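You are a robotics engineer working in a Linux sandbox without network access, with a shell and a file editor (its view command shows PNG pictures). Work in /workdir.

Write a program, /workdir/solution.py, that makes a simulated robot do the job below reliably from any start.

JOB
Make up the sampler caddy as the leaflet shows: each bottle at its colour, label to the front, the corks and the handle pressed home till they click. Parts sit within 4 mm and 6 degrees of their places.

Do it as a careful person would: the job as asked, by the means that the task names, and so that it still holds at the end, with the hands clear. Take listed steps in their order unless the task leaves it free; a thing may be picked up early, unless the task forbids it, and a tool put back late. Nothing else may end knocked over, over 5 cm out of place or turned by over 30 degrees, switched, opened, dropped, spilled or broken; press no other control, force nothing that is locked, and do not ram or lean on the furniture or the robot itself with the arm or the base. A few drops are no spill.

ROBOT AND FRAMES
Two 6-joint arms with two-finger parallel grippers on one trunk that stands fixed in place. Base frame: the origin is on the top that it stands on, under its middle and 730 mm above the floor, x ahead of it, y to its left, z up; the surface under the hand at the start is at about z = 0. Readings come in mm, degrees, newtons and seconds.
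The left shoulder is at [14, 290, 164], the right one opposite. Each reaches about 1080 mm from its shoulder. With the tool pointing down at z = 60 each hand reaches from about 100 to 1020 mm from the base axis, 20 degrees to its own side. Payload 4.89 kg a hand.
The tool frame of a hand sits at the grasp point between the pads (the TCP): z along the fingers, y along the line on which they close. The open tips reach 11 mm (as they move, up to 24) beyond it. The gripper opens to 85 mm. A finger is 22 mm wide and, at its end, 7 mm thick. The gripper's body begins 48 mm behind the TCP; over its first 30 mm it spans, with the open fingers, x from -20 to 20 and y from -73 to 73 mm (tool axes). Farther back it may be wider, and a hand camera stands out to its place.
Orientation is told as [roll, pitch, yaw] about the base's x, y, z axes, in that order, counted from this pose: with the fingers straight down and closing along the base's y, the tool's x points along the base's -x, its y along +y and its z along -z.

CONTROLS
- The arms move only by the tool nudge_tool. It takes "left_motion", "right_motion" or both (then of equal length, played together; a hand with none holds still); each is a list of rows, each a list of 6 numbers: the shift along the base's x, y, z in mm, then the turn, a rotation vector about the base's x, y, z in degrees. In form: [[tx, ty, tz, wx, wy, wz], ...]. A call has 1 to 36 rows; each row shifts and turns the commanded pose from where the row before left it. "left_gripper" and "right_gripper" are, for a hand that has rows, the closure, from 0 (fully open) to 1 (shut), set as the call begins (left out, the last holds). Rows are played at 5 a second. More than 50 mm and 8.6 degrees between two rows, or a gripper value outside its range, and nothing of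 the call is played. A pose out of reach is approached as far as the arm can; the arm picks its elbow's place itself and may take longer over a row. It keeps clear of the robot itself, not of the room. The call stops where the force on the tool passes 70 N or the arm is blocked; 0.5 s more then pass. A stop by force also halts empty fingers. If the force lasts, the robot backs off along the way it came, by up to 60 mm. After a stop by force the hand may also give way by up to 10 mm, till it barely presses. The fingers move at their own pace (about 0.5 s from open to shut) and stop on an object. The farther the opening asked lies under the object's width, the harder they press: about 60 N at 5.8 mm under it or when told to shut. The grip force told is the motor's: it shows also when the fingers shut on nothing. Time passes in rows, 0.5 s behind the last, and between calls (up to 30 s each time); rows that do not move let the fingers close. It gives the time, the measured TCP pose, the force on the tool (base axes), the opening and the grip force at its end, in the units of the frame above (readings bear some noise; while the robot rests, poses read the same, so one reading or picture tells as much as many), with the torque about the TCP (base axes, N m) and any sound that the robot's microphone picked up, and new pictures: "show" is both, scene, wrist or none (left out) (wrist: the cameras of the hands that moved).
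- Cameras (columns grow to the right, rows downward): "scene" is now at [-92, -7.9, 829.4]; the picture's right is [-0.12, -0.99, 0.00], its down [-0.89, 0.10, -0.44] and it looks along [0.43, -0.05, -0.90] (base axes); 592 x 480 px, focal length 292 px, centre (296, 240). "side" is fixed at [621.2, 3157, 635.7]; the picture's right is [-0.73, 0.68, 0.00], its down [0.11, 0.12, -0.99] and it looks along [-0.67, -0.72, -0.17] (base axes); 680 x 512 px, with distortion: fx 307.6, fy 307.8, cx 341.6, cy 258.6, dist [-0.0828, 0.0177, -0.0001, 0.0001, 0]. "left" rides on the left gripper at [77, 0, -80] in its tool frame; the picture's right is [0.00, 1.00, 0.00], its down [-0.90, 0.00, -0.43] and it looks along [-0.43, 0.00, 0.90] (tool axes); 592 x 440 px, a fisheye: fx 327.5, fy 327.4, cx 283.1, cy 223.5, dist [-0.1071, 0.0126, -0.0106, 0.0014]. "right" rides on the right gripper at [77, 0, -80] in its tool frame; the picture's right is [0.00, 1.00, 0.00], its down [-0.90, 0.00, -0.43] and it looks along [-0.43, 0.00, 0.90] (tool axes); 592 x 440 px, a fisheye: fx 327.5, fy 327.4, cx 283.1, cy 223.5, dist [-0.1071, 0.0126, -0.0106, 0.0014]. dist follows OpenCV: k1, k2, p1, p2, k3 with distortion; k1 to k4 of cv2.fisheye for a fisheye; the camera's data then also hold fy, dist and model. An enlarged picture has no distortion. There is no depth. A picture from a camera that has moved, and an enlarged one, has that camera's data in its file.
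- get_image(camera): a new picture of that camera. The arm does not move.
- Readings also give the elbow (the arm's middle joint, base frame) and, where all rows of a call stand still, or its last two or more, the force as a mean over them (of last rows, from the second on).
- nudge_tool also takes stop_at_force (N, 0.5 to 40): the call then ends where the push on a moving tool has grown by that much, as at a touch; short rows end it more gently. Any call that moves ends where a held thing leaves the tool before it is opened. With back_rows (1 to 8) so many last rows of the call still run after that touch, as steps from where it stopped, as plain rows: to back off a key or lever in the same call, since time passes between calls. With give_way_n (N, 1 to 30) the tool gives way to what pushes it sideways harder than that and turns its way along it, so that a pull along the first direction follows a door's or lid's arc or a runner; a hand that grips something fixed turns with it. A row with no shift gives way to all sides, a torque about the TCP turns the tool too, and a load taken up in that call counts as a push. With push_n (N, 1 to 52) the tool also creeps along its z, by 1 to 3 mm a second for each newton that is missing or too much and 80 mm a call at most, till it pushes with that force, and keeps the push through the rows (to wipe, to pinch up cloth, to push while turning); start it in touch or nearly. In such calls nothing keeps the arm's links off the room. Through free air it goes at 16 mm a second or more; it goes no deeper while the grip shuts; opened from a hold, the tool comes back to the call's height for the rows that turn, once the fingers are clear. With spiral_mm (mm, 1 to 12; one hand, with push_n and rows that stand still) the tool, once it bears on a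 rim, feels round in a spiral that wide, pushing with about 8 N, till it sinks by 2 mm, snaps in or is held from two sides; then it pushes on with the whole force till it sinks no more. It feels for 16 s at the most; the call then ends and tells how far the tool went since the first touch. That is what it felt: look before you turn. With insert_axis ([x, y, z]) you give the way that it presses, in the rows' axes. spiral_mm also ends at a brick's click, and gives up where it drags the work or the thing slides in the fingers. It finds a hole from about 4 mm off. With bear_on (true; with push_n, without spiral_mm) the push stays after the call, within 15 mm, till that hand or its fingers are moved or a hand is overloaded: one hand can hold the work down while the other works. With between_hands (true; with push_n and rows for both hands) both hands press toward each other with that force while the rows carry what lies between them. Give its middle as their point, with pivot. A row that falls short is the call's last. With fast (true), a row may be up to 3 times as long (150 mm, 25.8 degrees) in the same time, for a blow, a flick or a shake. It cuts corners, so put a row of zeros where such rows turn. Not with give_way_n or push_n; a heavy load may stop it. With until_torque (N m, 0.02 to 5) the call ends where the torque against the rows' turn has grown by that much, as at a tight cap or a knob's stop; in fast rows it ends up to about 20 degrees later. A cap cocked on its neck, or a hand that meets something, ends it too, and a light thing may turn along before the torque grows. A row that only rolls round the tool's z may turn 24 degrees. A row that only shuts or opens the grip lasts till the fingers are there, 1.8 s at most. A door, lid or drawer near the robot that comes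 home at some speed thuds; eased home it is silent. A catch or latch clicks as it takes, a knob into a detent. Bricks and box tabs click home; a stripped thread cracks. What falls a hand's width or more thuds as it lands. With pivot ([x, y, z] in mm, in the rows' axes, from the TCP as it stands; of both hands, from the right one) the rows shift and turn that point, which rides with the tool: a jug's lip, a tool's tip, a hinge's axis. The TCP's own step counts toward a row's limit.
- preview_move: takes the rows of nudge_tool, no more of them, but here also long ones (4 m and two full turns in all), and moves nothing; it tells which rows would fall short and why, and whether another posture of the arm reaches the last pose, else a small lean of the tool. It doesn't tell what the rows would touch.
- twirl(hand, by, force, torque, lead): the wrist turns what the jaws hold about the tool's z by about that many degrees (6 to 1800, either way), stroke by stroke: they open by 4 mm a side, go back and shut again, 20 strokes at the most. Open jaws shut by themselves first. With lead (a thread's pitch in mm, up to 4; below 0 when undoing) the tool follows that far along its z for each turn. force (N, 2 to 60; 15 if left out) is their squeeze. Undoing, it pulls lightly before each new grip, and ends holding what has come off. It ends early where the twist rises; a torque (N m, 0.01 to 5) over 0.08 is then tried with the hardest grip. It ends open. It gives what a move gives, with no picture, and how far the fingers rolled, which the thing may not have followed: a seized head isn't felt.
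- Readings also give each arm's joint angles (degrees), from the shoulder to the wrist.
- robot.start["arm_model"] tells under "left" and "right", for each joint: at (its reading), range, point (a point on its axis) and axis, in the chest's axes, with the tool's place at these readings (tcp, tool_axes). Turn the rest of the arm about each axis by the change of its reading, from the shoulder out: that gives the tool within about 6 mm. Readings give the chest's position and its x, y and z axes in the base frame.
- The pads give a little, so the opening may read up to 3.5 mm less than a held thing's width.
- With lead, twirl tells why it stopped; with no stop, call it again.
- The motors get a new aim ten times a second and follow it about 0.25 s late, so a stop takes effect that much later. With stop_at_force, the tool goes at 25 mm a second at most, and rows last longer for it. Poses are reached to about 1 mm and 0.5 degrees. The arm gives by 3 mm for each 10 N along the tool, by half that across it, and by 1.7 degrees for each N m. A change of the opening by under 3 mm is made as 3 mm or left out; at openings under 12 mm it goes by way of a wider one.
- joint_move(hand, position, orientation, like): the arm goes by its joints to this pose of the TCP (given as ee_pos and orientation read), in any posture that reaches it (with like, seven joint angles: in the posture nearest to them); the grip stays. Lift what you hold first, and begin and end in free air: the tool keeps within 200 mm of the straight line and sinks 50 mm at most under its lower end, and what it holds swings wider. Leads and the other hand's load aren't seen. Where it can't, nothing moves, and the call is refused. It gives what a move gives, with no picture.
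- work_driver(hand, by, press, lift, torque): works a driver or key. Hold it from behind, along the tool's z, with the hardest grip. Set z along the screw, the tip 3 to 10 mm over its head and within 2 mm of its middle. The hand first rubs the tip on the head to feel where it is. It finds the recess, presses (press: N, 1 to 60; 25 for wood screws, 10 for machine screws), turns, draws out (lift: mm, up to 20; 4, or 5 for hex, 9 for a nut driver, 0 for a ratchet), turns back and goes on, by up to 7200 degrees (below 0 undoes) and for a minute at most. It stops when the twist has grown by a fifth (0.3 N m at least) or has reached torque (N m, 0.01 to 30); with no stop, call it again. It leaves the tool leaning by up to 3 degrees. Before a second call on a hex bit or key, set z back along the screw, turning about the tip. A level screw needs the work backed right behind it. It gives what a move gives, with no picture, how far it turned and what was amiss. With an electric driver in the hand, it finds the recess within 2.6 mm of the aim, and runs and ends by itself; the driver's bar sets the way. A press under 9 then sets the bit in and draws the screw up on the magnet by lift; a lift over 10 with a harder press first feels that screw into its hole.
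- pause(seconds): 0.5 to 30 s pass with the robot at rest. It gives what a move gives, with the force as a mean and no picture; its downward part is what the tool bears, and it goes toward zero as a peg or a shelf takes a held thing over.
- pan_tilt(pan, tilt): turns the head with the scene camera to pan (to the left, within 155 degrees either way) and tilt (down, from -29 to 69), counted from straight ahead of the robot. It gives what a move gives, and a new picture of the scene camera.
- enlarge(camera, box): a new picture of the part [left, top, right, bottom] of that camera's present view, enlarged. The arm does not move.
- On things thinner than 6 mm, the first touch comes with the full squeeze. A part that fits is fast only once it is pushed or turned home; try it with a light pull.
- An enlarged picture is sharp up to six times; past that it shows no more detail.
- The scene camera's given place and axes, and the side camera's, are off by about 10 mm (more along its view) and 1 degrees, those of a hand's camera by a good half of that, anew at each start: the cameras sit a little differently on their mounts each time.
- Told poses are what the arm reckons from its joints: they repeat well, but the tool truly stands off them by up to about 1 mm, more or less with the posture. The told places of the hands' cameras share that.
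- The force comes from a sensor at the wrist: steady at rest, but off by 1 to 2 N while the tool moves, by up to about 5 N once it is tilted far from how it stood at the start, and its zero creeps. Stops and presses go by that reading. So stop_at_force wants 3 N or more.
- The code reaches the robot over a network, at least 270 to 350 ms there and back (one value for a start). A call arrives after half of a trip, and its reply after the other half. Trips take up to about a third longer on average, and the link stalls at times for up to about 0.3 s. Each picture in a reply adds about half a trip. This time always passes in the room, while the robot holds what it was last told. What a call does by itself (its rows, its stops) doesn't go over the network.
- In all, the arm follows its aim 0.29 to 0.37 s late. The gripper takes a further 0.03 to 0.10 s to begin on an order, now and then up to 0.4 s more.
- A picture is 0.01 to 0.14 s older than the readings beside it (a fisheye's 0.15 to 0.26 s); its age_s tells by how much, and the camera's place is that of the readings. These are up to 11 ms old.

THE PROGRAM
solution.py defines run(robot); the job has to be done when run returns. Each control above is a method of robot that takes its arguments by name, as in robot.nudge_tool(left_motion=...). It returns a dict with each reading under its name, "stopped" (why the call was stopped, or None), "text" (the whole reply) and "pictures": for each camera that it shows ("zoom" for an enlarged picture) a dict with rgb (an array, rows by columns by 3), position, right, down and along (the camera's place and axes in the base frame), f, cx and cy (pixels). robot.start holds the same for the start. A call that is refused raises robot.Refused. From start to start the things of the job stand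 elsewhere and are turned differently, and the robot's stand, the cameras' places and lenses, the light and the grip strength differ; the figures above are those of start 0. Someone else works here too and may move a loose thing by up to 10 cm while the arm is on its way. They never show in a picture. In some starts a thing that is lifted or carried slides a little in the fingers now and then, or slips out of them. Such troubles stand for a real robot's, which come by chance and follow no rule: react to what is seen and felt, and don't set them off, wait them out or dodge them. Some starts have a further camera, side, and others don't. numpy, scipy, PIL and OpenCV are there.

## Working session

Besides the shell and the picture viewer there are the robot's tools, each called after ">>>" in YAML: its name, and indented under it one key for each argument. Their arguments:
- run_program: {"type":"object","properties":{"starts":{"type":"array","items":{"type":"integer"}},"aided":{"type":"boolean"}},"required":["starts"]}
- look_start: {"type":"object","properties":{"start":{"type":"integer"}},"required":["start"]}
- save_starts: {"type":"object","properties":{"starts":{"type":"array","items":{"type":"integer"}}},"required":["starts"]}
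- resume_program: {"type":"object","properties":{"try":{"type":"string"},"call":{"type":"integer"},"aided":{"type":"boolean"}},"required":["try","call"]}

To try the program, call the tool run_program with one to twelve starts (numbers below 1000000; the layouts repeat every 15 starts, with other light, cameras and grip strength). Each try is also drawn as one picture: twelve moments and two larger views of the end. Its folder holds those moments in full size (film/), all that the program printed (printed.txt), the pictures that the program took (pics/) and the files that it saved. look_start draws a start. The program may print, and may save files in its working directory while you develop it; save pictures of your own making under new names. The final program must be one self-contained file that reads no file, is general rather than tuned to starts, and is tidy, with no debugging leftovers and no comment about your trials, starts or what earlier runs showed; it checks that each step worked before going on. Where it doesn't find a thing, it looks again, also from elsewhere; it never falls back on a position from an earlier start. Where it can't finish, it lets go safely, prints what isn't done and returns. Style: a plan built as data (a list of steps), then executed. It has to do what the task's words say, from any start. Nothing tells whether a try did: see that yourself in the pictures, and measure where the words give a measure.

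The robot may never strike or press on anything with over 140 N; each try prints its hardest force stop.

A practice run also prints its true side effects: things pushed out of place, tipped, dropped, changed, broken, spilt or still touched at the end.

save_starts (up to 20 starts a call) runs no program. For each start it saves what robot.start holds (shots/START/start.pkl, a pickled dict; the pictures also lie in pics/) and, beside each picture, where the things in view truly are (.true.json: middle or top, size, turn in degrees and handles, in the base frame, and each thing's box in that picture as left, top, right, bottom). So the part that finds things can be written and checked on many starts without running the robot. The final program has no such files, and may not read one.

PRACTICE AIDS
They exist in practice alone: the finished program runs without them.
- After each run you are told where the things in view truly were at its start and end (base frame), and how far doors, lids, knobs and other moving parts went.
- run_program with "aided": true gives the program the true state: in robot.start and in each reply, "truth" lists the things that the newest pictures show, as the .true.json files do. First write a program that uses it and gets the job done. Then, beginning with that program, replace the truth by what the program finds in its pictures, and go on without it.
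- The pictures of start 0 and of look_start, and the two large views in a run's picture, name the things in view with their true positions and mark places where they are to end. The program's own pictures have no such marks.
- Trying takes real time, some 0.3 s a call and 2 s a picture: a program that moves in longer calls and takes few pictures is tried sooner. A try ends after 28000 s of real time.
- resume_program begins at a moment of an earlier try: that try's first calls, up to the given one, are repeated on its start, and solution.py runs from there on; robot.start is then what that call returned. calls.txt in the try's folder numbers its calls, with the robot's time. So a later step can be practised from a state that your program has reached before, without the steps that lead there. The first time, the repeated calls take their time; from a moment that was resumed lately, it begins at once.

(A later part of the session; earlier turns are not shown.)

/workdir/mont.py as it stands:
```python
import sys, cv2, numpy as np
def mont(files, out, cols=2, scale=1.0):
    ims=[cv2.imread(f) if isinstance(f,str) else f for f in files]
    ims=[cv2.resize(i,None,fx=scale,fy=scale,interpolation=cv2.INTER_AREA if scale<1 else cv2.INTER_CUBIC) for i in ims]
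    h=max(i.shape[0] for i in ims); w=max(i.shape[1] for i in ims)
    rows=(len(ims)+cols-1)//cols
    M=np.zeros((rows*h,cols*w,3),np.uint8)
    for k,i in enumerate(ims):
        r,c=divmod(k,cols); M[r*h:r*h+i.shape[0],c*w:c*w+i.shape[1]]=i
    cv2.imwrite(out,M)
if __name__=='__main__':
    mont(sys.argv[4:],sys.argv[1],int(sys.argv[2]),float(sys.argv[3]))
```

```bash
cd /workdir && cat src/10_geometry.py src/20_vision.py
```

```text
import itertools

import cv2
import numpy as np
from scipy.spatial.transform import Rotation

# ---------------------------------------------------------------- geometry (mm, degrees)

EX, EY, EZ = np.eye(3)


def unit(v):
    v = np.asarray(v, float)
    return v / np.maximum(np.linalg.norm(v, axis=-1, keepdims=True), 1e-9)


def wrap(angle, period=360.0):
    return (angle + period / 2) % period - period / 2


def turn(axis, angle):
    return Rotation.from_rotvec(unit(axis) * angle, degrees=True).as_matrix()


def frame(position=(0, 0, 0), axes=None):
    pose = np.eye(4)
    pose[:3, 3] = position
    if axes is not None:
        pose[:3, :3] = axes
    return pose


def upright(x, y, z, yaw=0.0):
    return frame((x, y, z), turn(EZ, yaw))


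def twist(step):
    return frame(step[:3], Rotation.from_rotvec(step[3:], degrees=True).as_matrix())


def untwist(pose):
    return np.r_[pose[:3, 3], Rotation.from_matrix(pose[:3, :3]).as_rotvec(degrees=True)]


def inverse(pose):
    return frame(-pose[:3, :3].T @ pose[:3, 3], pose[:3, :3].T)


def apply(pose, points):
    return np.asarray(points, float) @ pose[:3, :3].T + pose[:3, 3]


def shifted(pose, offset):
    return frame(pose[:3, 3] + offset, pose[:3, :3])


def heading(vector):
    return np.degrees(np.arctan2(vector[1], vector[0]))


def angle_between(a, b):
    return np.degrees(np.arccos(np.clip(unit(a) @ unit(b), -1, 1)))


def pointing_down(yaw, pitch=0.0):
    """Tool axes; at yaw 0 the hand camera is on the robot's side, at pitch 25 it looks straight down."""
    return turn(EZ, yaw) @ turn(EY, pitch) @ np.diag([-1.0, 1.0, -1.0])


class Shape:
    """A part as short pieces of visible edge, and the solids that hide edges."""

    def __init__(self, spacing):
        self.spacing = spacing
        self.points, self.spans = np.zeros((0, 3)), np.zeros((0, 3))
        self.radii, self.facing = np.zeros(0), np.zeros((0, 3))
        self.boxes, self.rods = [], []

    def pieces(self, length):
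        return max(1, int(round(length / self.spacing)))

    def add(self, points, spans, radius=0.0, facing=(0, 0, 0)):
        self.points = np.vstack([self.points, points])
        self.spans = np.vstack([self.spans, np.broadcast_to(spans, points.shape)])
        self.facing = np.vstack([self.facing, np.broadcast_to(facing, points.shape)])
        self.radii = np.r_[self.radii, np.full(len(points), radius)]

    def line(self, a, b, **options):
        a, b = np.array(a, float), np.array(b, float)
        n = self.pieces(np.linalg.norm(b - a))
        self.add(a + np.outer((np.arange(n) + 0.5) / n, b - a), (b - a) / n * 0.4, **options)

    def path(self, corners, closed=False, **options):
        for a, b in zip(corners, corners[1:] + (corners[:1] if closed else [])):
            self.line(a, b, **options)

    def ring(self, centre, radius, axis=EZ, count=20):
        u = unit(np.cross(axis, EY if abs(axis[1]) < 0.9 else EX))
        v = np.cross(axis, u)
        a = np.arange(count)[:, None] * 2 * np.pi / count
        self.add(np.add(centre, radius * (np.cos(a) * u + np.sin(a) * v)),
                 (np.cos(a) * v - np.sin(a) * u) * radius * 0.1)

    def rod(self, a, b, radius, solid=True):
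        """A cylinder: its two outlines follow the eye."""
        self.line(a, b, radius=radius)
        self.line(a, b, radius=-radius)
        if solid:
            self.rods.append((np.array(a, float), np.array(b, float), radius))

    def solid(self, a, b):
        self.boxes.append((np.minimum(a, b).astype(float), np.maximum(a, b).astype(float)))

    def box(self, low, high, solid=True):
        for corner in itertools.product(*zip(low, high)):
            for k in range(3):
                if corner[k] == low[k]:
                    self.line(corner, corner[:k] + (high[k],) + corner[k + 1:])
        if solid:
            self.solid(low, high)

    def outline(self, eye):
        return self.points + unit(np.cross(self.spans, self.points - eye)) * self.radii[:, None]

    def hides(self, eye, points, margin=-0.35):
        """Which points lie behind this shape's solids, grown by margin."""
        rays = points - eye
        rays = np.where(np.abs(rays) < 1e-9, 1e-9, rays)
        hidden = np.zeros(len(points), bool)
        for low, high in self.boxes:
            a, b = (low - margin - eye) / rays, (high + margin - eye) / rays
            enter, leave = np.minimum(a, b).max(1), np.maximum(a, b).min(1)
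            hidden |= (enter < leave) & (enter < 1) & (leave > 0)
        for start, end, radius in self.rods:
            axis, length = unit(end - start), np.linalg.norm(end - start)
            along, height = rays @ axis + 1e-9, (eye - start) @ axis
            across, offset = rays - np.outer(along, axis), eye - start - height * axis
            square = (across ** 2).sum(1) + 1e-9
            middle = -(across @ offset) / square
            gap = middle ** 2 - (offset @ offset - (radius + margin) ** 2) / square
            half = np.sqrt(np.maximum(gap, 0))
            a, b = (-margin - height) / along, (length + margin - height) / along
            enter = np.maximum(middle - half, np.minimum(a, b))
            leave = np.minimum(middle + half, np.maximum(a, b))
            hidden |= (gap > 0) & (enter < leave) & (enter < 1) & (leave > 0)
        return hidden


class Body:
    """Anything with a pose. That of a held part counts from the tool frame of its hand."""

    def __init__(self, shape=None, pose=None, hand=None):
        self.shape, self.hand = shape, hand
        self.pose = np.eye(4) if pose is None else pose


# ---------------------------------------------------------------- pictures and model fitting

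CAMERA_LEAN = 25.46
CAMERA = frame((77.0, 0.0, -80.0), turn(EY, -CAMERA_LEAN) @ turn(EZ, 90))


def fingertip(opening):
    """How far the finger tips reach beyond the TCP at this opening."""
    return float(np.interp(opening, [0, 20, 30, 42, 55, 70, 85], [24.0, 23.8, 23.0, 21.6, 19.4, 15.8, 11.0]))


def gripper_shape(opening):
    shape, tip = Shape(1), fingertip(opening)
    for side in (-1, 1):
        inner = side * opening / 2
        shape.solid((-11.5, inner, tip - 38), (11.5, inner + side * 8, tip))
        shape.solid((-9, inner + side * 7, tip - 45), (9, inner + side * 15, tip - 8))
        shape.solid((-18, inner + side * 2, -70), (18, inner + side * 31, tip - 34))
    shape.solid((-20, -40, -110), (20, 40, -48))
    return shape


class View:
    """One picture of a hand camera."""

    def __init__(self, picture, mount, opening, hand=None):
        self.picture, self.mount, self.hand = picture, mount, hand
        self.rgb = picture["rgb"]
        self.size = np.array(self.rgb.shape[1::-1])
        axes = np.column_stack([picture["right"], picture["down"], picture["along"]])
        self.told = frame(picture["position"], Rotation.from_matrix(axes).as_matrix())
        self.tool = self.told @ inverse(CAMERA)
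        self.slack = Body()
        self.gripper = gripper_shape(opening)
        self.focal = np.array([picture["f"], picture.get("fy", picture["f"])])
        self.centre = np.array([picture["cx"], picture["cy"]])
        self.fisheye = picture["dist"] if picture.get("model") == "fisheye" else None
        self.log = cv2.GaussianBlur(np.log(self.rgb.astype(np.float32) + 25), (0, 0), 0.7)

    def camera(self):
        return self.told @ self.slack.pose @ self.mount.pose

    def place(self, body):
        """The body's pose in the camera's frame."""
        if body.hand is None:
            return inverse(self.camera()) @ body.pose
        if body.hand is self.hand:
            return inverse(CAMERA @ self.mount.pose) @ body.pose
        return inverse(self.camera()) @ body.hand.pose @ body.pose

    def bend(self, angle):
        return angle * np.polyval(np.r_[self.fisheye[::-1], 1], angle ** 2)

    def pixels(self, points):
        """Project points given in the camera's frame."""
        if self.fisheye is None:
            return points[..., :2] / np.maximum(points[..., 2:], 1.0) * self.focal + self.centre
        radius = np.linalg.norm(points[..., :2], axis=-1, keepdims=True) + 1e-9
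        angle = np.minimum(np.arctan2(radius, points[..., 2:]), 1.4)
        return points[..., :2] / radius * self.bend(angle) * self.focal + self.centre

    def project(self, points):
        return self.pixels(apply(inverse(self.camera()), points))

    def rays(self, pixels):
        flat = (np.asarray(pixels, float) - self.centre) / self.focal
        if self.fisheye is not None:
            radius, angles = np.linalg.norm(flat, axis=-1, keepdims=True) + 1e-9, np.linspace(0, 1.35, 200)
            flat = flat / radius * np.tan(np.interp(radius, self.bend(angles), angles))
        return unit(np.concatenate([flat, np.ones_like(flat[..., :1])], -1)) @ self.camera()[:3, :3].T

    def on_level(self, pixels, height):
        eye, rays = self.camera()[:3, 3], self.rays(pixels)
        return eye + rays * (height - eye[2]) / np.minimum(rays[..., 2:], -0.05)

    def inside(self, pixels, border=3):
        good = ((pixels > border) & (pixels < self.size - 1 - border)).all(-1)
        if self.fisheye is not None:
            good &= np.linalg.norm(pixels - self.centre, axis=-1) < 315
        return good

    def clear(self, points, others=(), own=None):
        """Which points (camera frame) are in the picture and hidden by nothing."""
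        mount = CAMERA @ self.mount.pose
        good = self.inside(self.pixels(points)) & (points[:, 2] > 20)
        good &= ~self.gripper.hides(mount[:3, 3], apply(mount, points), 0.5)
        for other in others:
            if other is not own:
                back = inverse(self.place(other))
                good &= ~other.shape.hides(back[:3, 3], apply(back, points), 0.4)
        return good

    def sample(self, image, pixels):
        flat = pixels.reshape(-1, pixels.shape[-2], 2).astype(np.float32)
        values = cv2.remap(image, flat[..., 0], flat[..., 1], cv2.INTER_LINEAR, borderMode=cv2.BORDER_REPLICATE)
        return values.reshape(pixels.shape[:-1] + image.shape[2:])


class Edges:
    """The visible edges of one body in one view, with the picture's contrast across each of them."""

    def __init__(self, view, body, others, reach):
        self.view, self.body = view, body
        shape, place = body.shape, view.place(body)
        eye = inverse(place)[:3, 3]
        points = shape.outline(eye)
        seen = ~shape.hides(eye, points) & view.clear(apply(place, points), others, body)
        seen &= (unit(eye - points) * shape.facing).sum(1) >= 0.12 * shape.facing.any(1)
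        seen &= np.linalg.norm(np.cross(unit(eye - points), unit(shape.spans)), axis=1) > 0.15
        self.index, self.points = np.flatnonzero(seen), points[seen]
        self.count = len(self.index)
        if not self.count:
            return
        local = apply(place, self.points)
        self.pixels = view.pixels(local)
        span = view.pixels(apply(place, self.points + shape.spans[seen])) - self.pixels
        self.normals = unit(span[:, ::-1] * [1, -1])
        slope = [((view.pixels(local + 0.1 * e) - self.pixels) * self.normals).sum(1) * 10 for e in np.eye(3)]
        self.slope, self.local = np.column_stack(slope), local
        self.scale = np.linalg.norm(self.slope, axis=1)
        self.reach = int(np.clip(np.ceil(reach * np.median(self.scale)), 4, 110))
        across = np.arange(-self.reach - 1, self.reach + 2)
        grid = (self.pixels[:, None, None] + np.linspace(-1, 1, 7)[None, :, None, None] * span[:, None, None]
                + across[None, None, :, None] * self.normals[:, None, None])
        profile = view.sample(view.log, grid).mean(1)
        self.contrast = np.linalg.norm(profile[:, 2:] - profile[:, :-2], axis=2) / 2
        self.find_peaks()

    def find_peaks(self):
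        left, middle, right = self.contrast[:, :-2], self.contrast[:, 1:-1], self.contrast[:, 2:]
        floor = max(0.008, 2.2 * np.percentile(self.contrast, 30))
        peak = (middle >= left) & (middle > right) & (middle > floor)
        fine = 0.5 * (left - right) / np.minimum(left - 2 * middle + right, -1e-9)
        self.offsets = np.arange(1 - self.reach, self.reach) + np.clip(fine, -0.5, 0.5)
        self.strength = np.where(peak, middle / (middle + 3 * floor), 0)

    def jacobian(self, block):
        """Pixels across each edge for each mm and degree of a block's pose; None if they don't follow it."""
        view = self.view
        if block is self.body:
            slope = self.slope @ view.place(self.body)[:3, :3]
            return np.c_[slope, np.radians(np.cross(self.points, slope))]
        rides = self.body.hand is not None and self.body.hand is view.hand
        if block is view.mount or (block is view.slack and not rides):
            return -np.c_[self.slope, np.radians(np.cross(self.local, self.slope))]
        return None

    def match(self, expected, spread):
        """Each edge's likeliest place near the expected offset, and how far it is to be trusted."""
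        sigma = np.maximum(spread * self.scale, 0.7)[:, None]
        weights = self.strength * np.exp(-0.5 * ((self.offsets - expected[:, None]) / sigma) ** 2)
        rows, best = np.arange(self.count), weights.argmax(1)
        return self.offsets[rows, best], weights[rows, best]

    def score_table(self, spread):
        sigma = max(spread * np.median(self.scale), 0.8)
        table, width = np.zeros_like(self.strength), int(2.5 * sigma)
        padded = np.pad(self.strength, ((0, 0), (width, width)))
        for k in range(2 * width + 1):
            table = np.maximum(table, padded[:, k:k + table.shape[1]] * np.exp(-0.5 * ((k - width) / sigma) ** 2))
        return np.pad(table, ((0, 0), (1, 1)))


def edges_of(views, bodies, others, reach):
    found = [Edges(view, body, list(bodies) + list(others), reach) for view in views for body in bodies]
    return [edges for edges in found if edges.count]


def search(views, body, ranges, others=(), spread=0.8):
    """Move the body to where its edges match best, within ranges (mm and degrees, its own axes)."""
    ranges = np.array(ranges, float)
    lever = np.abs(body.shape.points).max()
    found = edges_of(views, [body], others, ranges[:3].max() * 1.2 + np.radians(ranges[3:].max()) * lever + 2)
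    if not found:
        return
    random, best = np.random.default_rng(0), np.zeros((1, 6))
    for share, width, count in ((1, 2, 6000), (0.25, 1.4, 3000), (0.08, 1, 2000)):
        steps = best[random.integers(len(best), size=count)] + random.uniform(-1, 1, (count, 6)) * ranges * share
        steps = np.clip(np.vstack([best, steps]), -ranges, ranges)
        scores = np.zeros(len(steps))
        for edges in found:
            table = edges.score_table(spread * width)
            column = np.rint(steps @ edges.jacobian(body).T).astype(int) + edges.reach
            scores += table[np.arange(edges.count), np.clip(column, 0, 2 * edges.reach)].sum(1)
        best = steps[np.argsort(-scores)[:20]]
    body.pose = body.pose @ twist(best[0])


def refine(views, bodies, freedom, others=(), spreads=(1.2, 0.6, 0.3, 0.2)):
    """Least squares on matched edges. freedom: (body or mount, expected pose, its standard deviations)."""
    prior = np.concatenate([1 / np.square(sigma) for _, _, sigma in freedom])
    for spread in spreads:
        found = edges_of(views, bodies, others, 3 * spread + 1)
        slopes = []
        for edges in found:
            parts = [edges.jacobian(block) for block, _, _ in freedom]
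            slopes.append(np.hstack([np.zeros((edges.count, 6)) if part is None else part for part in parts]))
        away = np.concatenate([untwist(inverse(expected) @ block.pose) for block, expected, _ in freedom])
        step = np.zeros(len(prior))
        for _ in range(6):
            normal, pull = np.diag(prior), -prior * away
            for edges, slope in zip(found, slopes):
                offsets, weights = edges.match(slope @ step, spread)
                weights = weights / (0.6 ** 2 + (0.25 * edges.scale) ** 2)
                normal += slope.T @ (slope * weights[:, None])
                pull += slope.T @ (weights * offsets)
            step = np.linalg.solve(normal, pull)
        for k, (block, _, _) in enumerate(freedom):
            block.pose = block.pose @ twist(step[6 * k:6 * k + 6])


def support(views, body, others=(), tolerance=0.5):
    """The share of the body's visible edges that the pictures show where they should be."""
    hits = total = 0
    for edges in edges_of(views, [body], others, 4):
        near = np.abs(edges.offsets) < np.maximum(tolerance * edges.scale, 1.0)[:, None]
        hits += np.minimum((edges.strength * near).max(1) / 0.4, 1).sum()
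        total += edges.count
    return hits / max(total, 8)
```

```bash
cd /workdir && cat dev.py kit.py m1.py m3.py
```

```text
import pickle, glob, sys, os
from mont import mont
for _f in sorted(glob.glob('/workdir/src/*.py')):
    exec(compile(open(_f).read(),_f,'exec'))
np.set_printoptions(precision=2,suppress=True,linewidth=170)
def draw(view,bodies,others=(),scale=1,tol=0.5,gr=False):
    im=cv2.cvtColor(view.rgb,cv2.COLOR_RGB2BGR); im=cv2.resize(im,None,fx=scale,fy=scale,interpolation=cv2.INTER_CUBIC)
    for e in edges_of([view],bodies,others,3):
        near=np.abs(e.offsets)<np.maximum(tol*e.scale,1.0)[:,None]; ok=(e.strength*near).max(1)>0
        for p,n,o in zip(e.pixels,e.normals,ok):
            t=np.array([-n[1],n[0]])*2; q=lambda x:tuple(int(v) for v in np.rint(((x+.5)*scale-.5)*16))
            cv2.line(im,q(p-t),q(p+t),(0,255,0) if o else (0,0,255),1,cv2.LINE_AA,4)
    if gr:
        yy,xx=np.mgrid[0:view.size[1]:6,0:view.size[0]:6]; px=np.c_[xx.ravel(),yy.ravel()]
        X=view.rays(px)@view.camera()[:3,:3]*400
        for p in px[~view.clear(X)]: cv2.circle(im,(int(p[0]*scale),int(p[1]*scale)),1,(255,0,255),-1)
    return im
def measure(views,build,dims,bodies,freedom,free_dims,others=(),spreads=(2,1.5,1,.7,.5,.3,.2,.15,.15),sig=3.):
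    """fit dims of a shape together with poses"""
    memo=[]; orig=Shape.pieces; state={'k':0}
    def pieces(self,length):
        if state['k']>=len(memo): memo.append(orig(self,length))
        state['k']+=1; return memo[state['k']-1]
    def make(d):
        state['k']=0; Shape.pieces=pieces
        try: return build(**d)
        finally: Shape.pieces=orig
    d0=dict(dims); dims=dict(dims)
    prior=np.r_[np.concatenate([1/np.square(s) for _,_,s in freedom]),np.full(len(free_dims),1/sig**2)]
    for spread in spreads:
        sh=make(dims)
        for b in bodies: b.shape=sh
        alts=[make({**dims,k:dims[k]+.05}) for k in free_dims]
        found=edges_of(views,bodies,others,3*spread+1); slopes=[]
        for e in found:
            parts=[e.jacobian(b) for b,_,_ in freedom]; pl=e.view.place(e.body); eye=inverse(pl)[:3,3]
            ex=[((a.outline(eye)[e.index]-e.points)*20*(e.slope@pl[:3,:3])).sum(1)[:,None] for a in alts]
            slopes.append(np.hstack([np.zeros((e.count,6)) if p is None else p for p in parts]+ex))
        away=np.r_[np.concatenate([untwist(inverse(x)@b.pose) for b,x,_ in freedom]),[dims[k]-d0[k] for k in free_dims]]
        step=np.zeros(len(prior))
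        for _ in range(8):
            N=np.diag(prior); pull=-prior*away
            for e,s in zip(found,slopes):
                o,w=e.match(s@step,spread); w=w/(.36+(.15*e.scale)**2); N+=s.T@(s*w[:,None]); pull+=s.T@(w*o)
            step=np.linalg.solve(N,pull)
        for k,(b,_,_) in enumerate(freedom): b.pose=b.pose@twist(step[6*k:6*k+6])
        for k,s in zip(free_dims,step[6*len(freedom):]): dims[k]+=s
    sd=np.sqrt(np.diag(np.linalg.inv(N)))[6*len(freedom):]
    print('  '.join(f'{k}={dims[k]:.2f}({s:.2f})' for k,s in zip(free_dims,sd)))
    for b in bodies: b.shape=make(dims)
    return dims
import numpy as np, cv2, pickle, time
from scipy.spatial.transform import Rotation as Rot
R0=np.diag([-1.,1.,-1.])
def rz(a): return Rot.from_euler('z',a,degrees=True).as_matrix()
def rx(a): return Rot.from_euler('x',a,degrees=True).as_matrix()
def ry(a): return Rot.from_euler('y',a,degrees=True).as_matrix()
def down(yaw,pitch=0,roll=0): return rz(yaw)@ry(pitch)@rx(roll)@R0
CAMP=np.array([77.,0,-80])
class Arm:
    def __init__(s,robot,name):
        s.robot=robot; s.name=name; s.take(robot.start); s.log=[]
    def take(s,r):
        s.r=r; s.p=np.array(r[s.name+'_ee_pos'],float)
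        s.R=Rot.from_euler('xyz',r[s.name+'_orientation'],degrees=True).as_matrix()@R0
        s.q=np.array(r[s.name+'_joint angles']); s.f=np.array(r[s.name+'_wrist_force']); s.w=r[s.name+'_width']
    def rows(s,p,R,step=40,turn=8):
        d=np.asarray(p,float)-s.p; w=Rot.from_matrix(R@s.R.T).as_rotvec(degrees=True)
        n=int(max(1,np.ceil(np.linalg.norm(d)/step),np.ceil(np.linalg.norm(w)/turn)))
        return [list(np.r_[d,w]/n)]*n
    def nudge(s,rows,grip=None,**k):
        a={s.name+'_motion':[[float(x) for x in r] for r in rows]}
        if grip is not None: a[s.name+'_gripper']=float(grip)
        r=s.robot.nudge_tool(**a,**k); s.take(r); return r
    def go(s,p,R=None,grip=None,step=40,turn=8,**k):
        R=s.R if R is None else R
        rows=s.rows(p,R,step,turn)
        while rows:
            r=s.nudge(rows[:36],grip,**k); rows=rows[36:]
            if r['stopped']: print('stopped',r['stopped']); break
        print(s.name,'go',np.round(p,1),'->',s.p,'ang',np.round(Rot.from_matrix(R@s.R.T).as_rotvec(degrees=True),2),'f',s.f,'w',s.w,'t',r['clock'],'q',s.q)
        return r
    def aim(s,target,dist,yaw,pitch=0,**k):
        R=down(yaw,pitch); along=R@np.array([-.43,0,.903])
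        return s.go(np.array(target)-along*dist-R@CAMP,R,**k)
    def shot(s,box=None,tag=''):
        r=s.robot.enlarge(camera=s.name,box=box) if box else s.robot.get_image(camera=s.name)
        pic=r['pictures']['zoom' if box else s.name]
        s.log.append(dict(pic=pic,p=s.p,R=s.R,q=s.q,truth=r.get('truth'),tag=tag,hand=s.name,w=s.w)); return pic
def fish(pic,X):
    Rc=np.array([pic['right'],pic['down'],pic['along']]); x=(np.atleast_2d(X)-pic['position'])@Rc.T
    r=np.hypot(x[:,0],x[:,1])+1e-9; th=np.arctan2(r,x[:,2]); k=[-0.1071, 0.0126, -0.0106, 0.0014]
    d=th*(1+k[0]*th**2+k[1]*th**4+k[2]*th**6+k[3]*th**8)
    return np.c_[283.1+327.5*d*x[:,0]/r,223.5+327.5*d*x[:,1]/r]
def smooth(s,p,R=None,grip=None,step=40,turn=8,rest=1,**k):
    R=s.R if R is None else R
    d=np.asarray(p,float)-s.p; w=Rot.from_matrix(R@s.R.T).as_rotvec(degrees=True)
    n=int(max(1,np.ceil(np.linalg.norm(d)/step),np.ceil(np.linalg.norm(w)/turn)))
    v=np.r_[.3,.7,np.ones(max(n-1,0)),.7,.3,.08] if n>1 else np.array([.4,.45,.15]); v/=v.sum()
    rows=[list(np.r_[d,w]*a) for a in v]+[[0]*6]*rest
    while rows:
        r=s.nudge(rows[:36],grip,**k); rows=rows[36:]
        if r['stopped']: print('stopped',r['stopped']); break
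    print(s.name,'go',np.round(p,1),'err',np.round(s.p-p,1),'ang',np.round(Rot.from_matrix(R@s.R.T).as_rotvec(degrees=True),2),'f',s.f,'w',s.w,'t',r['clock'])
    return r
Arm.go=smooth
def zoom(s,target,radius,tag=''):
    Rc=s.R@np.array([[0,1,0],[-.903,0,-.43],[-.43,0,.903]]).T
    pic=dict(position=s.p+s.R@CAMP,right=Rc[:,0],down=Rc[:,1],along=Rc[:,2])
    u=fish(pic,target)[0]; h=327*np.arctan(radius/np.linalg.norm(np.array(target)-pic['position']))
    box=[max(0,u[0]-h),max(0,u[1]-h),min(591,u[0]+h),min(439,u[1]+h)]
    return s.shot([int(b) for b in box],tag)
Arm.zoom=zoom
from dev import *
log=pickle.load(open('runs/005_start0/log.pkl','rb'))
M={'left':Body(),'right':Body()}
V=[View(l['pic'],M[l['hand']],85) for l in log]
d=np.array([untwist(inverse(frame(l['p'],l['R']))@v.tool) for l,v in zip(log,V)]); print('tool from cam',d.mean(0),d.std(0),np.median(d,0))
def caddy(L,W,Li,H,hw,Wi,fl,sw,sd,P,hx,hr,z0,z1,lx):
    s=Shape(6)
    for k in (-1,1):
        s.path([(k*L,-W,H),(k*L,W,H),(k*Li,W,H),(k*Li,-W,H)],closed=True); s.ring((k*hx,0,H),hr,count=12)
        s.solid((k*Li,-W,0),(k*L,W,H)); s.line((k*L,-W,0),(k*L,W,0)); s.line((k*Li,-Wi,fl),(k*Li,Wi,fl))
        s.solid((-Li,k*(Wi+sd),0),(Li,k*W,hw)); s.line((-L,k*W,0),(L,k*W,0)); s.line((-Li,k*W,hw),(Li,k*W,hw))
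        for j in (-1,1):
            s.line((k*L,j*W,0),(k*L,j*W,H)); s.line((k*Li,j*W,hw),(k*Li,j*W,H))
        xs=[-Li,-P-sw,-P+sw,-sw,sw,P-sw,P+sw,Li]
        for a,b in zip(xs[::2],xs[1::2]):
            s.line((a,k*Wi,hw),(b,k*Wi,hw)); s.line((a,k*Wi,fl),(b,k*Wi,fl)); s.solid((a,k*Wi,0),(b,k*W,hw))
        for x in (-P,0,P):
            s.path([(x-sw,k*Wi,hw),(x-sw,k*(Wi+sd),hw),(x+sw,k*(Wi+sd),hw),(x+sw,k*Wi,hw)])
    s.solid((-Li,-W,0),(Li,W,fl))
    s.path([(-lx,-W-.2,z0),(lx,-W-.2,z0),(lx,-W-.2,z1),(-lx,-W-.2,z1)],closed=True,facing=-EY)
    return s
dims=dict(L=109.5,W=30,Li=91.5,H=112,hw=40,Wi=21,fl=6,sw=3.2,sd=3.5,P=47,hx=101,hr=4.7,z0=3,z1=37,lx=91)
cv=[v for v,l in zip(V,log) if l['tag']=='caddy' and v is not V[17]]
C=Body(caddy(**dims),upright(359,-109,0,-66)); C0=C.pose.copy()
for v in cv:
    b=Body(C.shape,C0.copy()); 
    if v.focal[0]<800:
        search([v],b,[8,8,6,1,1,2]); refine([v],[b],[(b,b.pose,[5,5,5,1,1,1])]); print(v.focal[0],untwist(inverse(C0)@b.pose),support([v],b))
fr=[(C,C0,[2,2,.3,.05,.05,1])]+[(m,np.eye(4),[5,5,5,.6,.6,.6]) for m in M.values()]+[(v.slack,np.eye(4),[.3,.3,.3,.05,.05,.05]) for v in cv]
refine(cv,[C],fr,spreads=(5,4,3,2,1))
dims=measure(cv,caddy,dims,[C],fr,list(dims))
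print(untwist(C.pose),{k:untwist(m.pose) for k,m in M.items()})
for v in cv: print(untwist(v.slack.pose),round(support([v],C),2))
mont([draw(v,[C],gr=(i==0)) for i,v in enumerate([cv[0],cv[3],cv[4],cv[7],cv[10],cv[15]])],'tmp/a.png',3)
pickle.dump({k:m.pose for k,m in M.items()},open('tmp/mounts0.pkl','wb'))
from dev import *
log=pickle.load(open('runs/005_start0/log.pkl','rb'))
M={k:Body(pose=p) for k,p in pickle.load(open('tmp/mounts1.pkl','rb')).items()}
V=[View(l['pic'],M[l['hand']],85) for l in log]
ims=[]
def run(build,dims,poses,idx,sig,rng,fixed=(),show=(0,),spreads=(1.5,1,.7,.5,.3,.2,.15,.15)):
    vs=[V[i] for i in idx]; bs=[Body(build(**dims),p) for p in poses]
    for b in bs: search(vs,b,rng)
    fr=[(b,b.pose.copy(),sig) for b in bs]+[(v.slack,np.eye(4),[.25,.25,.25,.04,.04,.04]) for v in vs]
    d=measure(vs,build,dims,bs,fr,[k for k in dims if k not in fixed],spreads=spreads)
    for b in bs: print('  ',b.pose[:3,3],round(heading(b.pose[:,0]),1),b.pose[:2,2]*57.3,round(support(vs,b),2))
    for i in show: ims.append(draw(vs[i],bs))
def yoke(L,W,T,P,r,hx,hr):
    s=Shape(8); s.box((-L,-W,-T),(L,W,0))
    for k in (-1.5,-.5,.5,1.5): s.ring((k*P,0,0),r)
    for k in (-1,1): s.ring((k*hx,0,0),hr,count=12)
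    return s
run(yoke,dict(L=109.5,W=21,T=6,P=47.1,r=12.5,hx=100.6,hr=5),[upright(327,-388,22,-93)],[35,38,41,42,44],[3,3,3,.2,.2,1],[3,3,2,0,0,1])
def div(t,w,h):
    s=Shape(5); s.path([(-t,-w,0),(t,-w,0),(t,w,0),(-t,w,0)],closed=True); s.solid((-t,-w,-58),(t,w,0))
    for a in (-t,t):
        for b in (-w,w): s.line((a,b,0),(a,b,-h))
    return s
run(div,dict(t=2.5,w=24,h=44),[upright(247,-324,66,-93),upright(244,-384,66,-93),upright(241,-444,66,-93)],[33,34,36,37,39,40],[3,3,1,1,1,1],[3,3,2,0,0,1],fixed=['h'],show=(1,2))
def handle(hx,r,gl,gr,cz,ch,cr,bend):
    s=Shape(6); s.rod((-gl+4,0,0),(gl-4,0,0),gr)
    for k in (-1,1):
        s.rod((k*(gl+2),0,0),(k*(hx-bend),0,0),r); s.rod((k*hx,0,-bend),(k*hx,0,cz+3),r)
        s.ring((k*hx,0,cz),cr,count=16); s.ring((k*hx,0,cz-ch),cr,count=16); s.rods.append((np.array([k*hx,0,cz-ch]),np.array([k*hx,0,cz]),cr))
        s.ring((k*gl,0,0),gr-2.5,axis=EX,count=12)
    return s
run(handle,dict(hx=100.6,r=4,gl=42,gr=10,cz=-72,ch=3,cr=8,bend=16),[upright(409,-392,103,-93)],[42,43,44,45,46,47],[3,3,3,1,.5,1],[3,3,2,1,0,1],fixed=['bend'],show=(0,1,2),spreads=(3,2,1.5,1,.7,.5,.3,.2,.2))
def cork(r,c,h):
    s=Shape(4); s.ring((0,0,0),r-c,count=24); s.ring((0,0,-c),r,count=24); s.ring((0,0,-h),r,count=24); s.rod((0,0,-c),(0,0,-h),r); return s
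run(cork,dict(r=14.3,c=1,h=12),[upright(245,154,36,0)],[12,13],[3,3,1,.2,.2,.1],[3,3,1,0,0,0])
def bottle(w,z0,z1,lw,l0,l1,b0,b1,R,ri,top,sr,sz,g,gz):
    s=Shape(5); s.box((-w,-w,z0),(w,w,z1)); s.rod((0,0,sz+12),(0,0,top-2),R,solid=False); s.ring((0,0,top),ri); s.ring((0,0,top-1),R); s.ring((0,0,sz),sr)
    s.path([(-lw,-20.2,l0),(lw,-20.2,l0),(lw,-20.2,l1),(-lw,-20.2,l1)],closed=True,facing=-EY)
    for z in (b0,b1): s.line((-lw,-20.2,z),(lw,-20.2,z),facing=-EY)
    return s
run(bottle,dict(w=17.3,z0=5,z1=86,lw=15.5,l0=38,l1=80,b0=43,b1=72,R=10.5,ri=8,top=135,sr=17,sz=90,g=20,gz=90),[upright(350,147,8,-91),upright(353,218,8,-95)],list(range(12)),[3,3,.2,.1,.1,1],[3,3,0,0,0,2],fixed=['g','gz'],show=(0,1,4,7,9),spreads=(3,2,1.5,1,.7,.5,.3,.2,.2))
mont(ims[:6],'tmp/a.png',3); mont(ims[6:],'tmp/b.png',3)
```

View /workdir/start0/pics/000_scene.png

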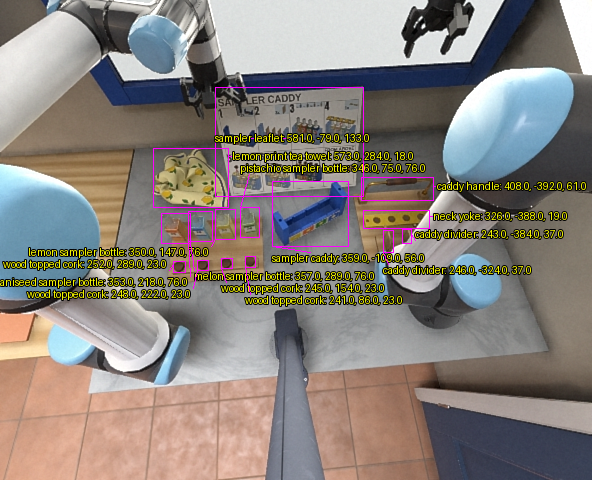

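```bash
cd /workdir && python3 -c "
import pickle,json,numpy as np
s=pickle.load(open('shots/0/start.pkl','rb'))
for k,v in s.items():
    if k=='pictures':
        for n,p in v.items(): print(n,{a:(b if a!='rgb' else b.shape) for a,b in p.items()})
    elif k=='text': pass
    else: print(k,v)
"; ls shots/0 shots/0/pics; cat shots/0/pics/*scene*.true.json | head -c 5000; cat runs/009_start0/printed.txt | tail -60
```

```text
stopped None
clock 0.0
left_ee_pos [551.4, 103.3, 291.5]
left_orientation [0.0, 0.0, 0.0]
left_wrist_force [0.0, 0.0, 0.0]
left_moment [0.0, 0.0, 0.0]
left_width 85.0
left_grip_force 0.0
left_joint angles [19.5, 10.9, 0.0, 86.1, 97.0, 90.0, 19.6]
left_elbow [132.9, 386.9, 581.0]
right_ee_pos [600.7, -422.5, 372.5]
right_orientation [-0.1, 0.0, 0.0]
right_wrist_force [0.0, 0.0, 0.0]
right_moment [0.0, 0.0, 0.0]
right_width 85.0
right_grip_force 0.0
right_joint angles [-14.6, 4.4, 0.0, 81.7, 86.2, 90.1, -14.6]
right_elbow [93.0, -421.0, 587.9]
chest position [0.0, 0.0, 164.0]
chest axes [[1.0, 0.0, 0.0], [0.0, 1.0, 0.0], [0.0, 0.0, 1.0]]
head pan, tilt [-6.6, 64.1]
scene {'position': array([-92. ,  -7.9, 829.4]), 'right': array([-0.1151, -0.9934,  0.    ]), 'down': array([-0.8935,  0.1035, -0.437 ]), 'along': array([ 0.434 , -0.0503, -0.8995]), 'f': 291.6, 'cx': 296.0, 'cy': 240.0, 'age_s': 0.044, 'rgb': (480, 592, 3)}
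right {'position': array([ 524.8, -422.7,  452.5]), 'right': array([ 9.0e-04,  1.0e+00, -1.6e-03]), 'down': array([ 0.9024, -0.    ,  0.4308]), 'along': array([ 0.4308, -0.0018, -0.9024]), 'f': 327.5, 'cx': 283.1, 'cy': 223.5, 'fy': 327.4, 'dist': array([-0.1071,  0.0126, -0.0106,  0.0014]), 'model': 'fisheye', 'age_s': 0.189, 'rgb': (440, 592, 3)}
left {'position': array([474.7, 104.2, 372.5]), 'right': array([ 2.e-04,  1.e+00, -1.e-04]), 'down': array([ 9.029e-01, -2.000e-04,  4.300e-01]), 'along': array([ 4.300e-01, -2.000e-04, -9.029e-01]), 'f': 327.5, 'cx': 283.1, 'cy': 223.5, 'fy': 327.4, 'dist': array([-0.1071,  0.0126, -0.0106,  0.0014]), 'model': 'fisheye', 'age_s': 0.229, 'rgb': (440, 592, 3)}
side {'position': array([ 621.2, 3157. ,  635.7]), 'right': array([-0.7293,  0.6842,  0.    ]), 'down': array([ 0.1131,  0.1206, -0.9862]), 'along': array([-0.6748, -0.7192, -0.1653]), 'f': 307.6, 'cx': 341.6, 'cy': 258.6, 'fy': 307.8, 'dist': array([-0.0828,  0.0177, -0.0001,  0.0001,  0.    ]), 'model': 'radial', 'age_s': 0.073, 'rgb': (512, 680, 3)}
arm_model {'left': {'at': [19.54, 10.87, 0.0, 86.14, 97.0, 90.0, 19.55], 'range': [[-170.0, 170.0], [-95.0, 112.0], [0.0, 0.0], [2.0, 164.0], [-66.0, 273.0], [-170.0, 170.0], [-175.0, 175.0]], 'point': [[60.0, 420.0, 0.0], [13.9, 289.9, 0.0], [13.9, 289.9, 0.0], [133.2, 386.6, 417.4], [499.8, 256.5, 369.6], [457.4, 136.8, 369.6], [551.6, 103.4, 269.6]], 'axis': [[0.0, 0.0, -1.0], [0.3344, 0.9424, 0.0], [0.0, 0.0, 0.0], [0.3344, 0.9424, 0.0], [-0.3344, -0.9424, 0.0], [0.9424, -0.3344, -0.0001], [0.0001, 0.0, 1.0]], 'slides': [False, False, False, False, False, False, False], 'tcp': [551.6, 103.4, 127.5], 'tool_axes': [[-1.0, -0.0003, 0.0001], [-0.0003, 1.0, 0.0], [-0.0001, 0.0, -1.0]]}, 'right': {'at': [-14.59, 4.4, 0.0, 81.71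, 86.19, 90.08, -14.55], 'range': [[-170.0, 170.0], [-95.0, 112.0], [0.0, 0.0], [2.0, 164.0], [-66.0, 273.0], [-170.0, 170.0], [-175.0, 175.0]], 'point': [[60.0, -420.0, 0.0], [94.8, -286.4, 0.0], [94.8, -286.4, 0.0], [93.3, -421.4, 423.8], [471.8, -519.9, 450.3], [503.8, -397.0, 450.3], [600.7, -422.4, 350.5]], 'axis': [[0.0, 0.0, 1.0], [0.2518, 0.9678, 0.0], [0.0, 0.0, 0.0], [0.2518, 0.9678, 0.0], [-0.2518, -0.9678, 0.0], [-0.9678, 0.2518, -0.0012], [0.0008, -0.0016, -1.0]], 'slides': [False, False, False, False, False, False, False], 'tcp': [600.8, -422.6, 208.4], 'tool_axes': [[-1.0, 0.0006, -0.0008], [0.0006, 1.0, -0.0016], [0.0008, -0.0016, -1.0]]}}
shots/0:
pics
start.pkl

shots/0/pics:
000_left.json
000_left.png
000_left.true.json
000_right.json
000_right.png
000_right.true.json
000_scene.json
000_scene.png
000_scene.true.json
000_side.json
000_side.png
000_side.true.json
{"time_s": 0.0, "things": [{"name": "sampler caddy", "centre": [359.0, -109.0, 56.0], "size": [219.0, 60.0, 112.0], "yaw": -66.0, "tilt": 0, "foot_top_z": [0.0, 112.0], "box": [272, 181, 348, 246]}, {"name": "caddy divider", "centre": [246.0, -324.0, 37.0], "size": [5.0, 48.0, 58.0], "yaw": -93.0, "tilt": 0, "foot_top_z": [8.0, 66.0], "box": [383, 230, 393, 252]}, {"name": "caddy divider", "centre": [243.0, -384.0, 37.0], "size": [5.0, 48.0, 58.0], "yaw": -93.0, "tilt": 0, "foot_top_z": [8.0, 66.0], "box": [402, 229, 411, 243]}, {"name": "caddy divider", "centre": [240.0, -444.0, 37.0], "size": [5.0, 48.0, 58.0], "yaw": -93.0, "tilt": 0, "foot_top_z": [8.0, 66.0]}, {"name": "lemon sampler bottle", "centre": [350.0, 147.0, 76.0], "size": [40.0, 40.0, 135.0], "yaw": -91.0, "tilt": 0, "foot_top_z": [8.0, 143.0], "box": [215, 209, 235, 239]}, {"name": "melon sampler bottle", "centre": [357.0, 289.0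, 76.0], "size": [40.0, 40.0, 135.0], "yaw": -99.0, "tilt": 0, "foot_top_z": [8.0, 143.0], "box": [161, 213, 190, 243]}, {"name": "pistachio sampler bottle", "centre": [346.0, 75.0, 76.0], "size": [40.0, 40.0, 135.0], "yaw": -87.0, "tilt": 0, "foot_top_z": [8.0, 143.0], "box": [240, 207, 259, 237]}, {"name": "aniseed sampler bottle", "centre": [353.0, 218.0, 76.0], "size": [40.0, 40.0, 135.0], "yaw": -95.0, "tilt": 0, "foot_top_z": [8.0, 143.0], "box": [188, 211, 212, 241]}, {"name": "neck yoke", "centre": [326.0, -388.0, 19.0], "size": [219.0, 42.0, 6.0], "yaw": -93.0, "tilt": 0, "foot_top_z": [16.0, 22.0], "box": [363, 210, 429, 228]}, {"name": "wood topped cork", "centre": [245.0, 154.0, 23.0], "size": [29.0, 29.0, 27.0], "yaw": -93.0, "tilt": 0, "foot_top_z": [9.0, 36.0], "box": [221, 258, 232, 268]}, {"name": "wood topped cork", "centre": [252.0, 289.0, 23.0], "size": [29.0, 29.0, 27.0], "yaw": -93.0, "tilt": 0, "foot_top_z": [9.0, 36.0], "box": [173, 261, 185, 272]}, {"name": "wood topped cork", "centre": [241.0, 86.0, 23.0], "size": [29.0, 29.0, 27.0], "yaw": -93.0, "tilt": 0, "foot_top_z": [9.0, 36.0], "box": [245, 256, 255, 267]}, {"name": "wood topped cork", "centre": [248.0, 222.0, 23.0], "size": [29.0, 29.0, 27.0], "yaw": -93.0, "tilt": 0, "foot_top_z": [9.0, 36.0], "box": [197, 260, 208, 270]}, {"name": "caddy handle", "centre": [408.0, -392.0, 61.0], "size": [217.0, 20.0, 105.0], "yaw": -93.0, "tilt": 0, "foot_top_z": [9.0, 113.0], "box": [361, 177, 433, 200]}, {"name": "sampler leaflet", "centre": [581.0, -79.0, 133.0], "size": [420.0, 193.0, 265.0], "yaw": -92.0, "tilt": 0, "foot_top_z": [0.0, 265.0], "box": [215, 87, 363, 196]}, {"name": "lemon print tea towel", "centre": [573.0, 284.0, 18.0], "corners": [[452.0, 151.0, 1.0], [700.0, 234.0, 14.0], [680.0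, 328.0, 19.0], [541.0, 397.0, 1.0]], "top_z": 66.0, "own_corners": [[666.0, 299.0, 1.0], [541.0, 397.0, 1.0], [508.0, 147.0, 1.0], [712.0, 265.0, 1.0]], "lies_open": 0.31, "box": [153, 148, 228, 207]}]}right go [ 470 -330  372] err [ 0.3  0.2 -0.5] ang [0.  0.1 0. ] f [ 0.3 -0.4 -0.3] w 85.0 t 3.0
left go [349.5 147.  300. ] err [ 0.1 -0.3  0.2] ang [ 0.2 -0.1 -0. ] f [-0.1  0.3  0.3] w 45.2 t 6.1
left go [349.5 147.  164. ] err [ 0.1  0.7 -0.1] ang [0. 0. 0.] f [-0.5  0.   0.3] w 45.2 t 8.9
left go [349.5 147.  139. ] err [-0.1  0.2 -0.1] ang [0. 0. 0.] f [-0.7 -1.5  1. ] w 45.2 t 11.7
grip 20.7 59.8 [-0.9  0.   1.7]
left go [349.5 147.  179. ] err [ 0.   0.4 -0.5] ang [0. 0. 0.] f [-0.5  0.  -2.3] w 20.7 t 16.7
left go [349.5 147.  300. ] err [-0.2 -0.1  0.1] ang [0. 0. 0.] f [-0.7 -0.4 -2.3] w 20.7 t 19.5
20.7
left go [380 100 330] err [ 0.4 -0.2  0. ] ang [-0.  -0.2  0.1] f [-0.9 -0.4 -1.9] w 20.7 t 22.0
right go [ 420 -170  300] err [0.8 0.  1. ] ang [-0.1   0.05  0.09] f [-1.3 -1.  -0.6] w 85.0 t 26.7
left go [380.3  99.8 330. ] err [-0.1  0.   0.3] ang [-0.4  0.4  0.1] f [-0.3  0.  -1.8] w 20.7 t 32.7
left go [380.2  99.7 330.3] err [-0.1 -0.1  0. ] ang [ 0.1  0.  -0.2] f [-1.   0.2 -1.8] w 20.7 t 40.2
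left go [380.1  99.6 330.3] err [ 0.3 -0.1 -0.2] ang [ 0.07 -0.07 -0.2 ] f [-1.1 -0.5 -2.6] w 20.7 t 46.4
left go [349.5 147.  300. ] err [-0.1  0.6 -0.3] ang [ 0.2 -0.1  0.2] f [-0.8 -0.5 -2. ] w 20.7 t 52.8
left go [349.5 147.  179. ] err [-0.6  0.  -0.2] ang [0. 0. 0.] f [-0.9  0.2 -1.8] w 20.7 t 55.6
stopped stopped in row 11 (left hand): the force on the tool changed by as much as was asked; the commanded pose now lies on the row's line, as far along as the tool got
left go [349.5 147.  136. ] err [ 0.3 -0.3  3.2] ang [0. 0. 0.] f [-1.5 -0.9 -1.7] w 20.7 t 59.0
left go [349.5 147.  300. ] err [ 0.1 -0.2 -0.6] ang [0. 0. 0.] f [0.2 0.  0.9] w 45.2 t 63.3
left go [244.5 153.5 300. ] err [ 0.3 -0.6 -0.1] ang [ 0.21 -0.29  0.2 ] f [-0.7  0.3  0. ] w 49.9 t 65.9
left go [244.5 153.5  74. ] err [0.3 0.4 0. ] ang [-0.12  0.26  0.  ] f [-0.9  0.5  1. ] w 49.9 t 69.1
left go [244.5 153.5  49. ] err [-0.1  0.2  0.4] ang [0. 0. 0.] f [-1.1  0.1  0.1] w 49.9 t 72.1
grip 28.1 59.9 [-0.7  0.3  0.9]
left go [244.5 153.5  89. ] err [-0.4  0.2 -0.9] ang [0. 0. 0.] f [-0.8  0.1 -0.1] w 28.1 t 76.8
left go [244.5 153.5 300. ] err [-0.1  0.1  0.7] ang [0. 0. 0.] f [-0.9  0.6 -0.4] w 28.1 t 80.0
28.1
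left go [380 100 300] err [ 0.2 -0.5 -0.6] ang [ 0.1 -0.1 -0.1] f [-1.6  0.  -0.2] w 28.1 t 82.7
left go [380.2  99.6 299.4] err [-0.1  0.   0. ] ang [ 0.1 -0.1 -0.1] f [-1.7  0.1 -0.5] w 28.1 t 86.6
left go [380.1  99.6 299.4] err [-0.1 -0.1 -0.1] ang [-0.  -0.3  0.2] f [-1.2  0.   0.2] w 28.1 t 91.6
left go [244.5 153.5 300. ] err [-0.1  0.8  0.2] ang [ 0.22  0.03 -0.2 ] f [ 0.  -0.3  0.1] w 28.1 t 98.3
left go [244.5 153.5  89. ] err [-0.2  0.1  0.2] ang [0. 0. 0.] f [-0.9 -0.5  1.2] w 28.1 t 101.5
stopped stopped in row 10 (left hand): the force on the tool changed by as much as was asked; the commanded pose now lies on the row's line, as far along as the tool got
left go [244.5 153.5  46. ] err [ 0.4 -0.2  3.5] ang [0. 0. 0.] f [-0.3 -0.4  1.6] w 28.1 t 104.6
left go [244.5 153.5 300. ] err [ 0.4 -0.7  0. ] ang [0. 0. 0.] f [-1.2  0.2  0. ] w 49.5 t 109.4
right go [ 470 -330  372] err [ 0.2 -0.1  0. ] ang [-0.1 -0.3  0. ] f [-0.4  0.4 -0.7] w 85.0 t 114.2
left go [420 170 300] err [-0.3  0.2 -0.4] ang [-0.    0.05 -0.09] f [-1.  -0.8  0.9] w 49.5 t 118.6
right go [ 408 -393  300] err [ 1.4  0.  -0.8] ang [-0.4   0.02 -0.1 ] f [ 0.   0.2 -0.2] w 45.2 t 122.7
right go [ 408 -393  140] err [-0.6  0.1  0. ] ang [0. 0. 0.] f [ 0.   0.4 -0.2] w 45.2 t 125.5
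right go [ 408 -393  115] err [-0.4  0.   0.7] ang [0. 0. 0.] f [-0.3  0.4  0.1] w 45.2 t 128.3
grip 19.5 60.2 [-1.4 -0.4  3. ]
right go [ 408 -393  155] err [-0.4  0.2 -0.9] ang [0.01 0.1  0.  ] f [ 0.  -0.2 -1.9] w 19.5 t 133.3
right go [ 408 -393  300] err [ 0.5  0.3 -0.1] ang [0. 0. 0.] f [ 0.   0.1 -1.5] w 19.5 t 136.2
19.5
right go [ 420 -100  330] err [0.2 0.1 0.1] ang [0.01 0.1  0.  ] f [ 0.1 -0.2 -1.5] w 19.5 t 139.8
right go [ 420 -150  330] err [ 0.2  0.3 -0.2] ang [ 0.11  0.09 -0.  ] f [-0.4  0.8 -1.1] w 19.5 t 146.2
right go [ 320 -100  330] err [ 0.5 -0.4  0.2] ang [ 0.2 -0.2 -0.1] f [ 0.6  0.  -1.2] w 19.5 t 152.3
right go [ 420 -200  330] err [-1.   0.3  0.4] ang [-0.14 -0.14  0.4 ] f [-0.8  0.6 -1.4] w 19.5 t 158.1
right go [ 408 -393  300] err [ 0.1 -0.4 -0.3] ang [ 0.19 -0.11  0.  ] f [ 0.   0.4 -1.2] w 19.5 t 161.4
right go [ 408 -393  155] err [0.3 0.2 0.2] ang [ 0.  -0.   0.1] f [-0.2  0.  -1.2] w 19.5 t 164.2
stopped stopped in row 10 (right hand): the force on the tool changed by as much as was asked; the commanded pose now lies on the row's line, as far along as the tool got
right go [ 408 -393  112] err [0.6 0.4 4. ] ang [-0.3   0.02 -0.1 ] f [-1.1  0.2  1.3] w 19.5 t 167.4
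right go [ 408 -393  300] err [-0.4 -0.4  0.1] ang [0. 0. 0.] f [-0.1 -0.2 -1. ] w 45.2 t 171.9
```

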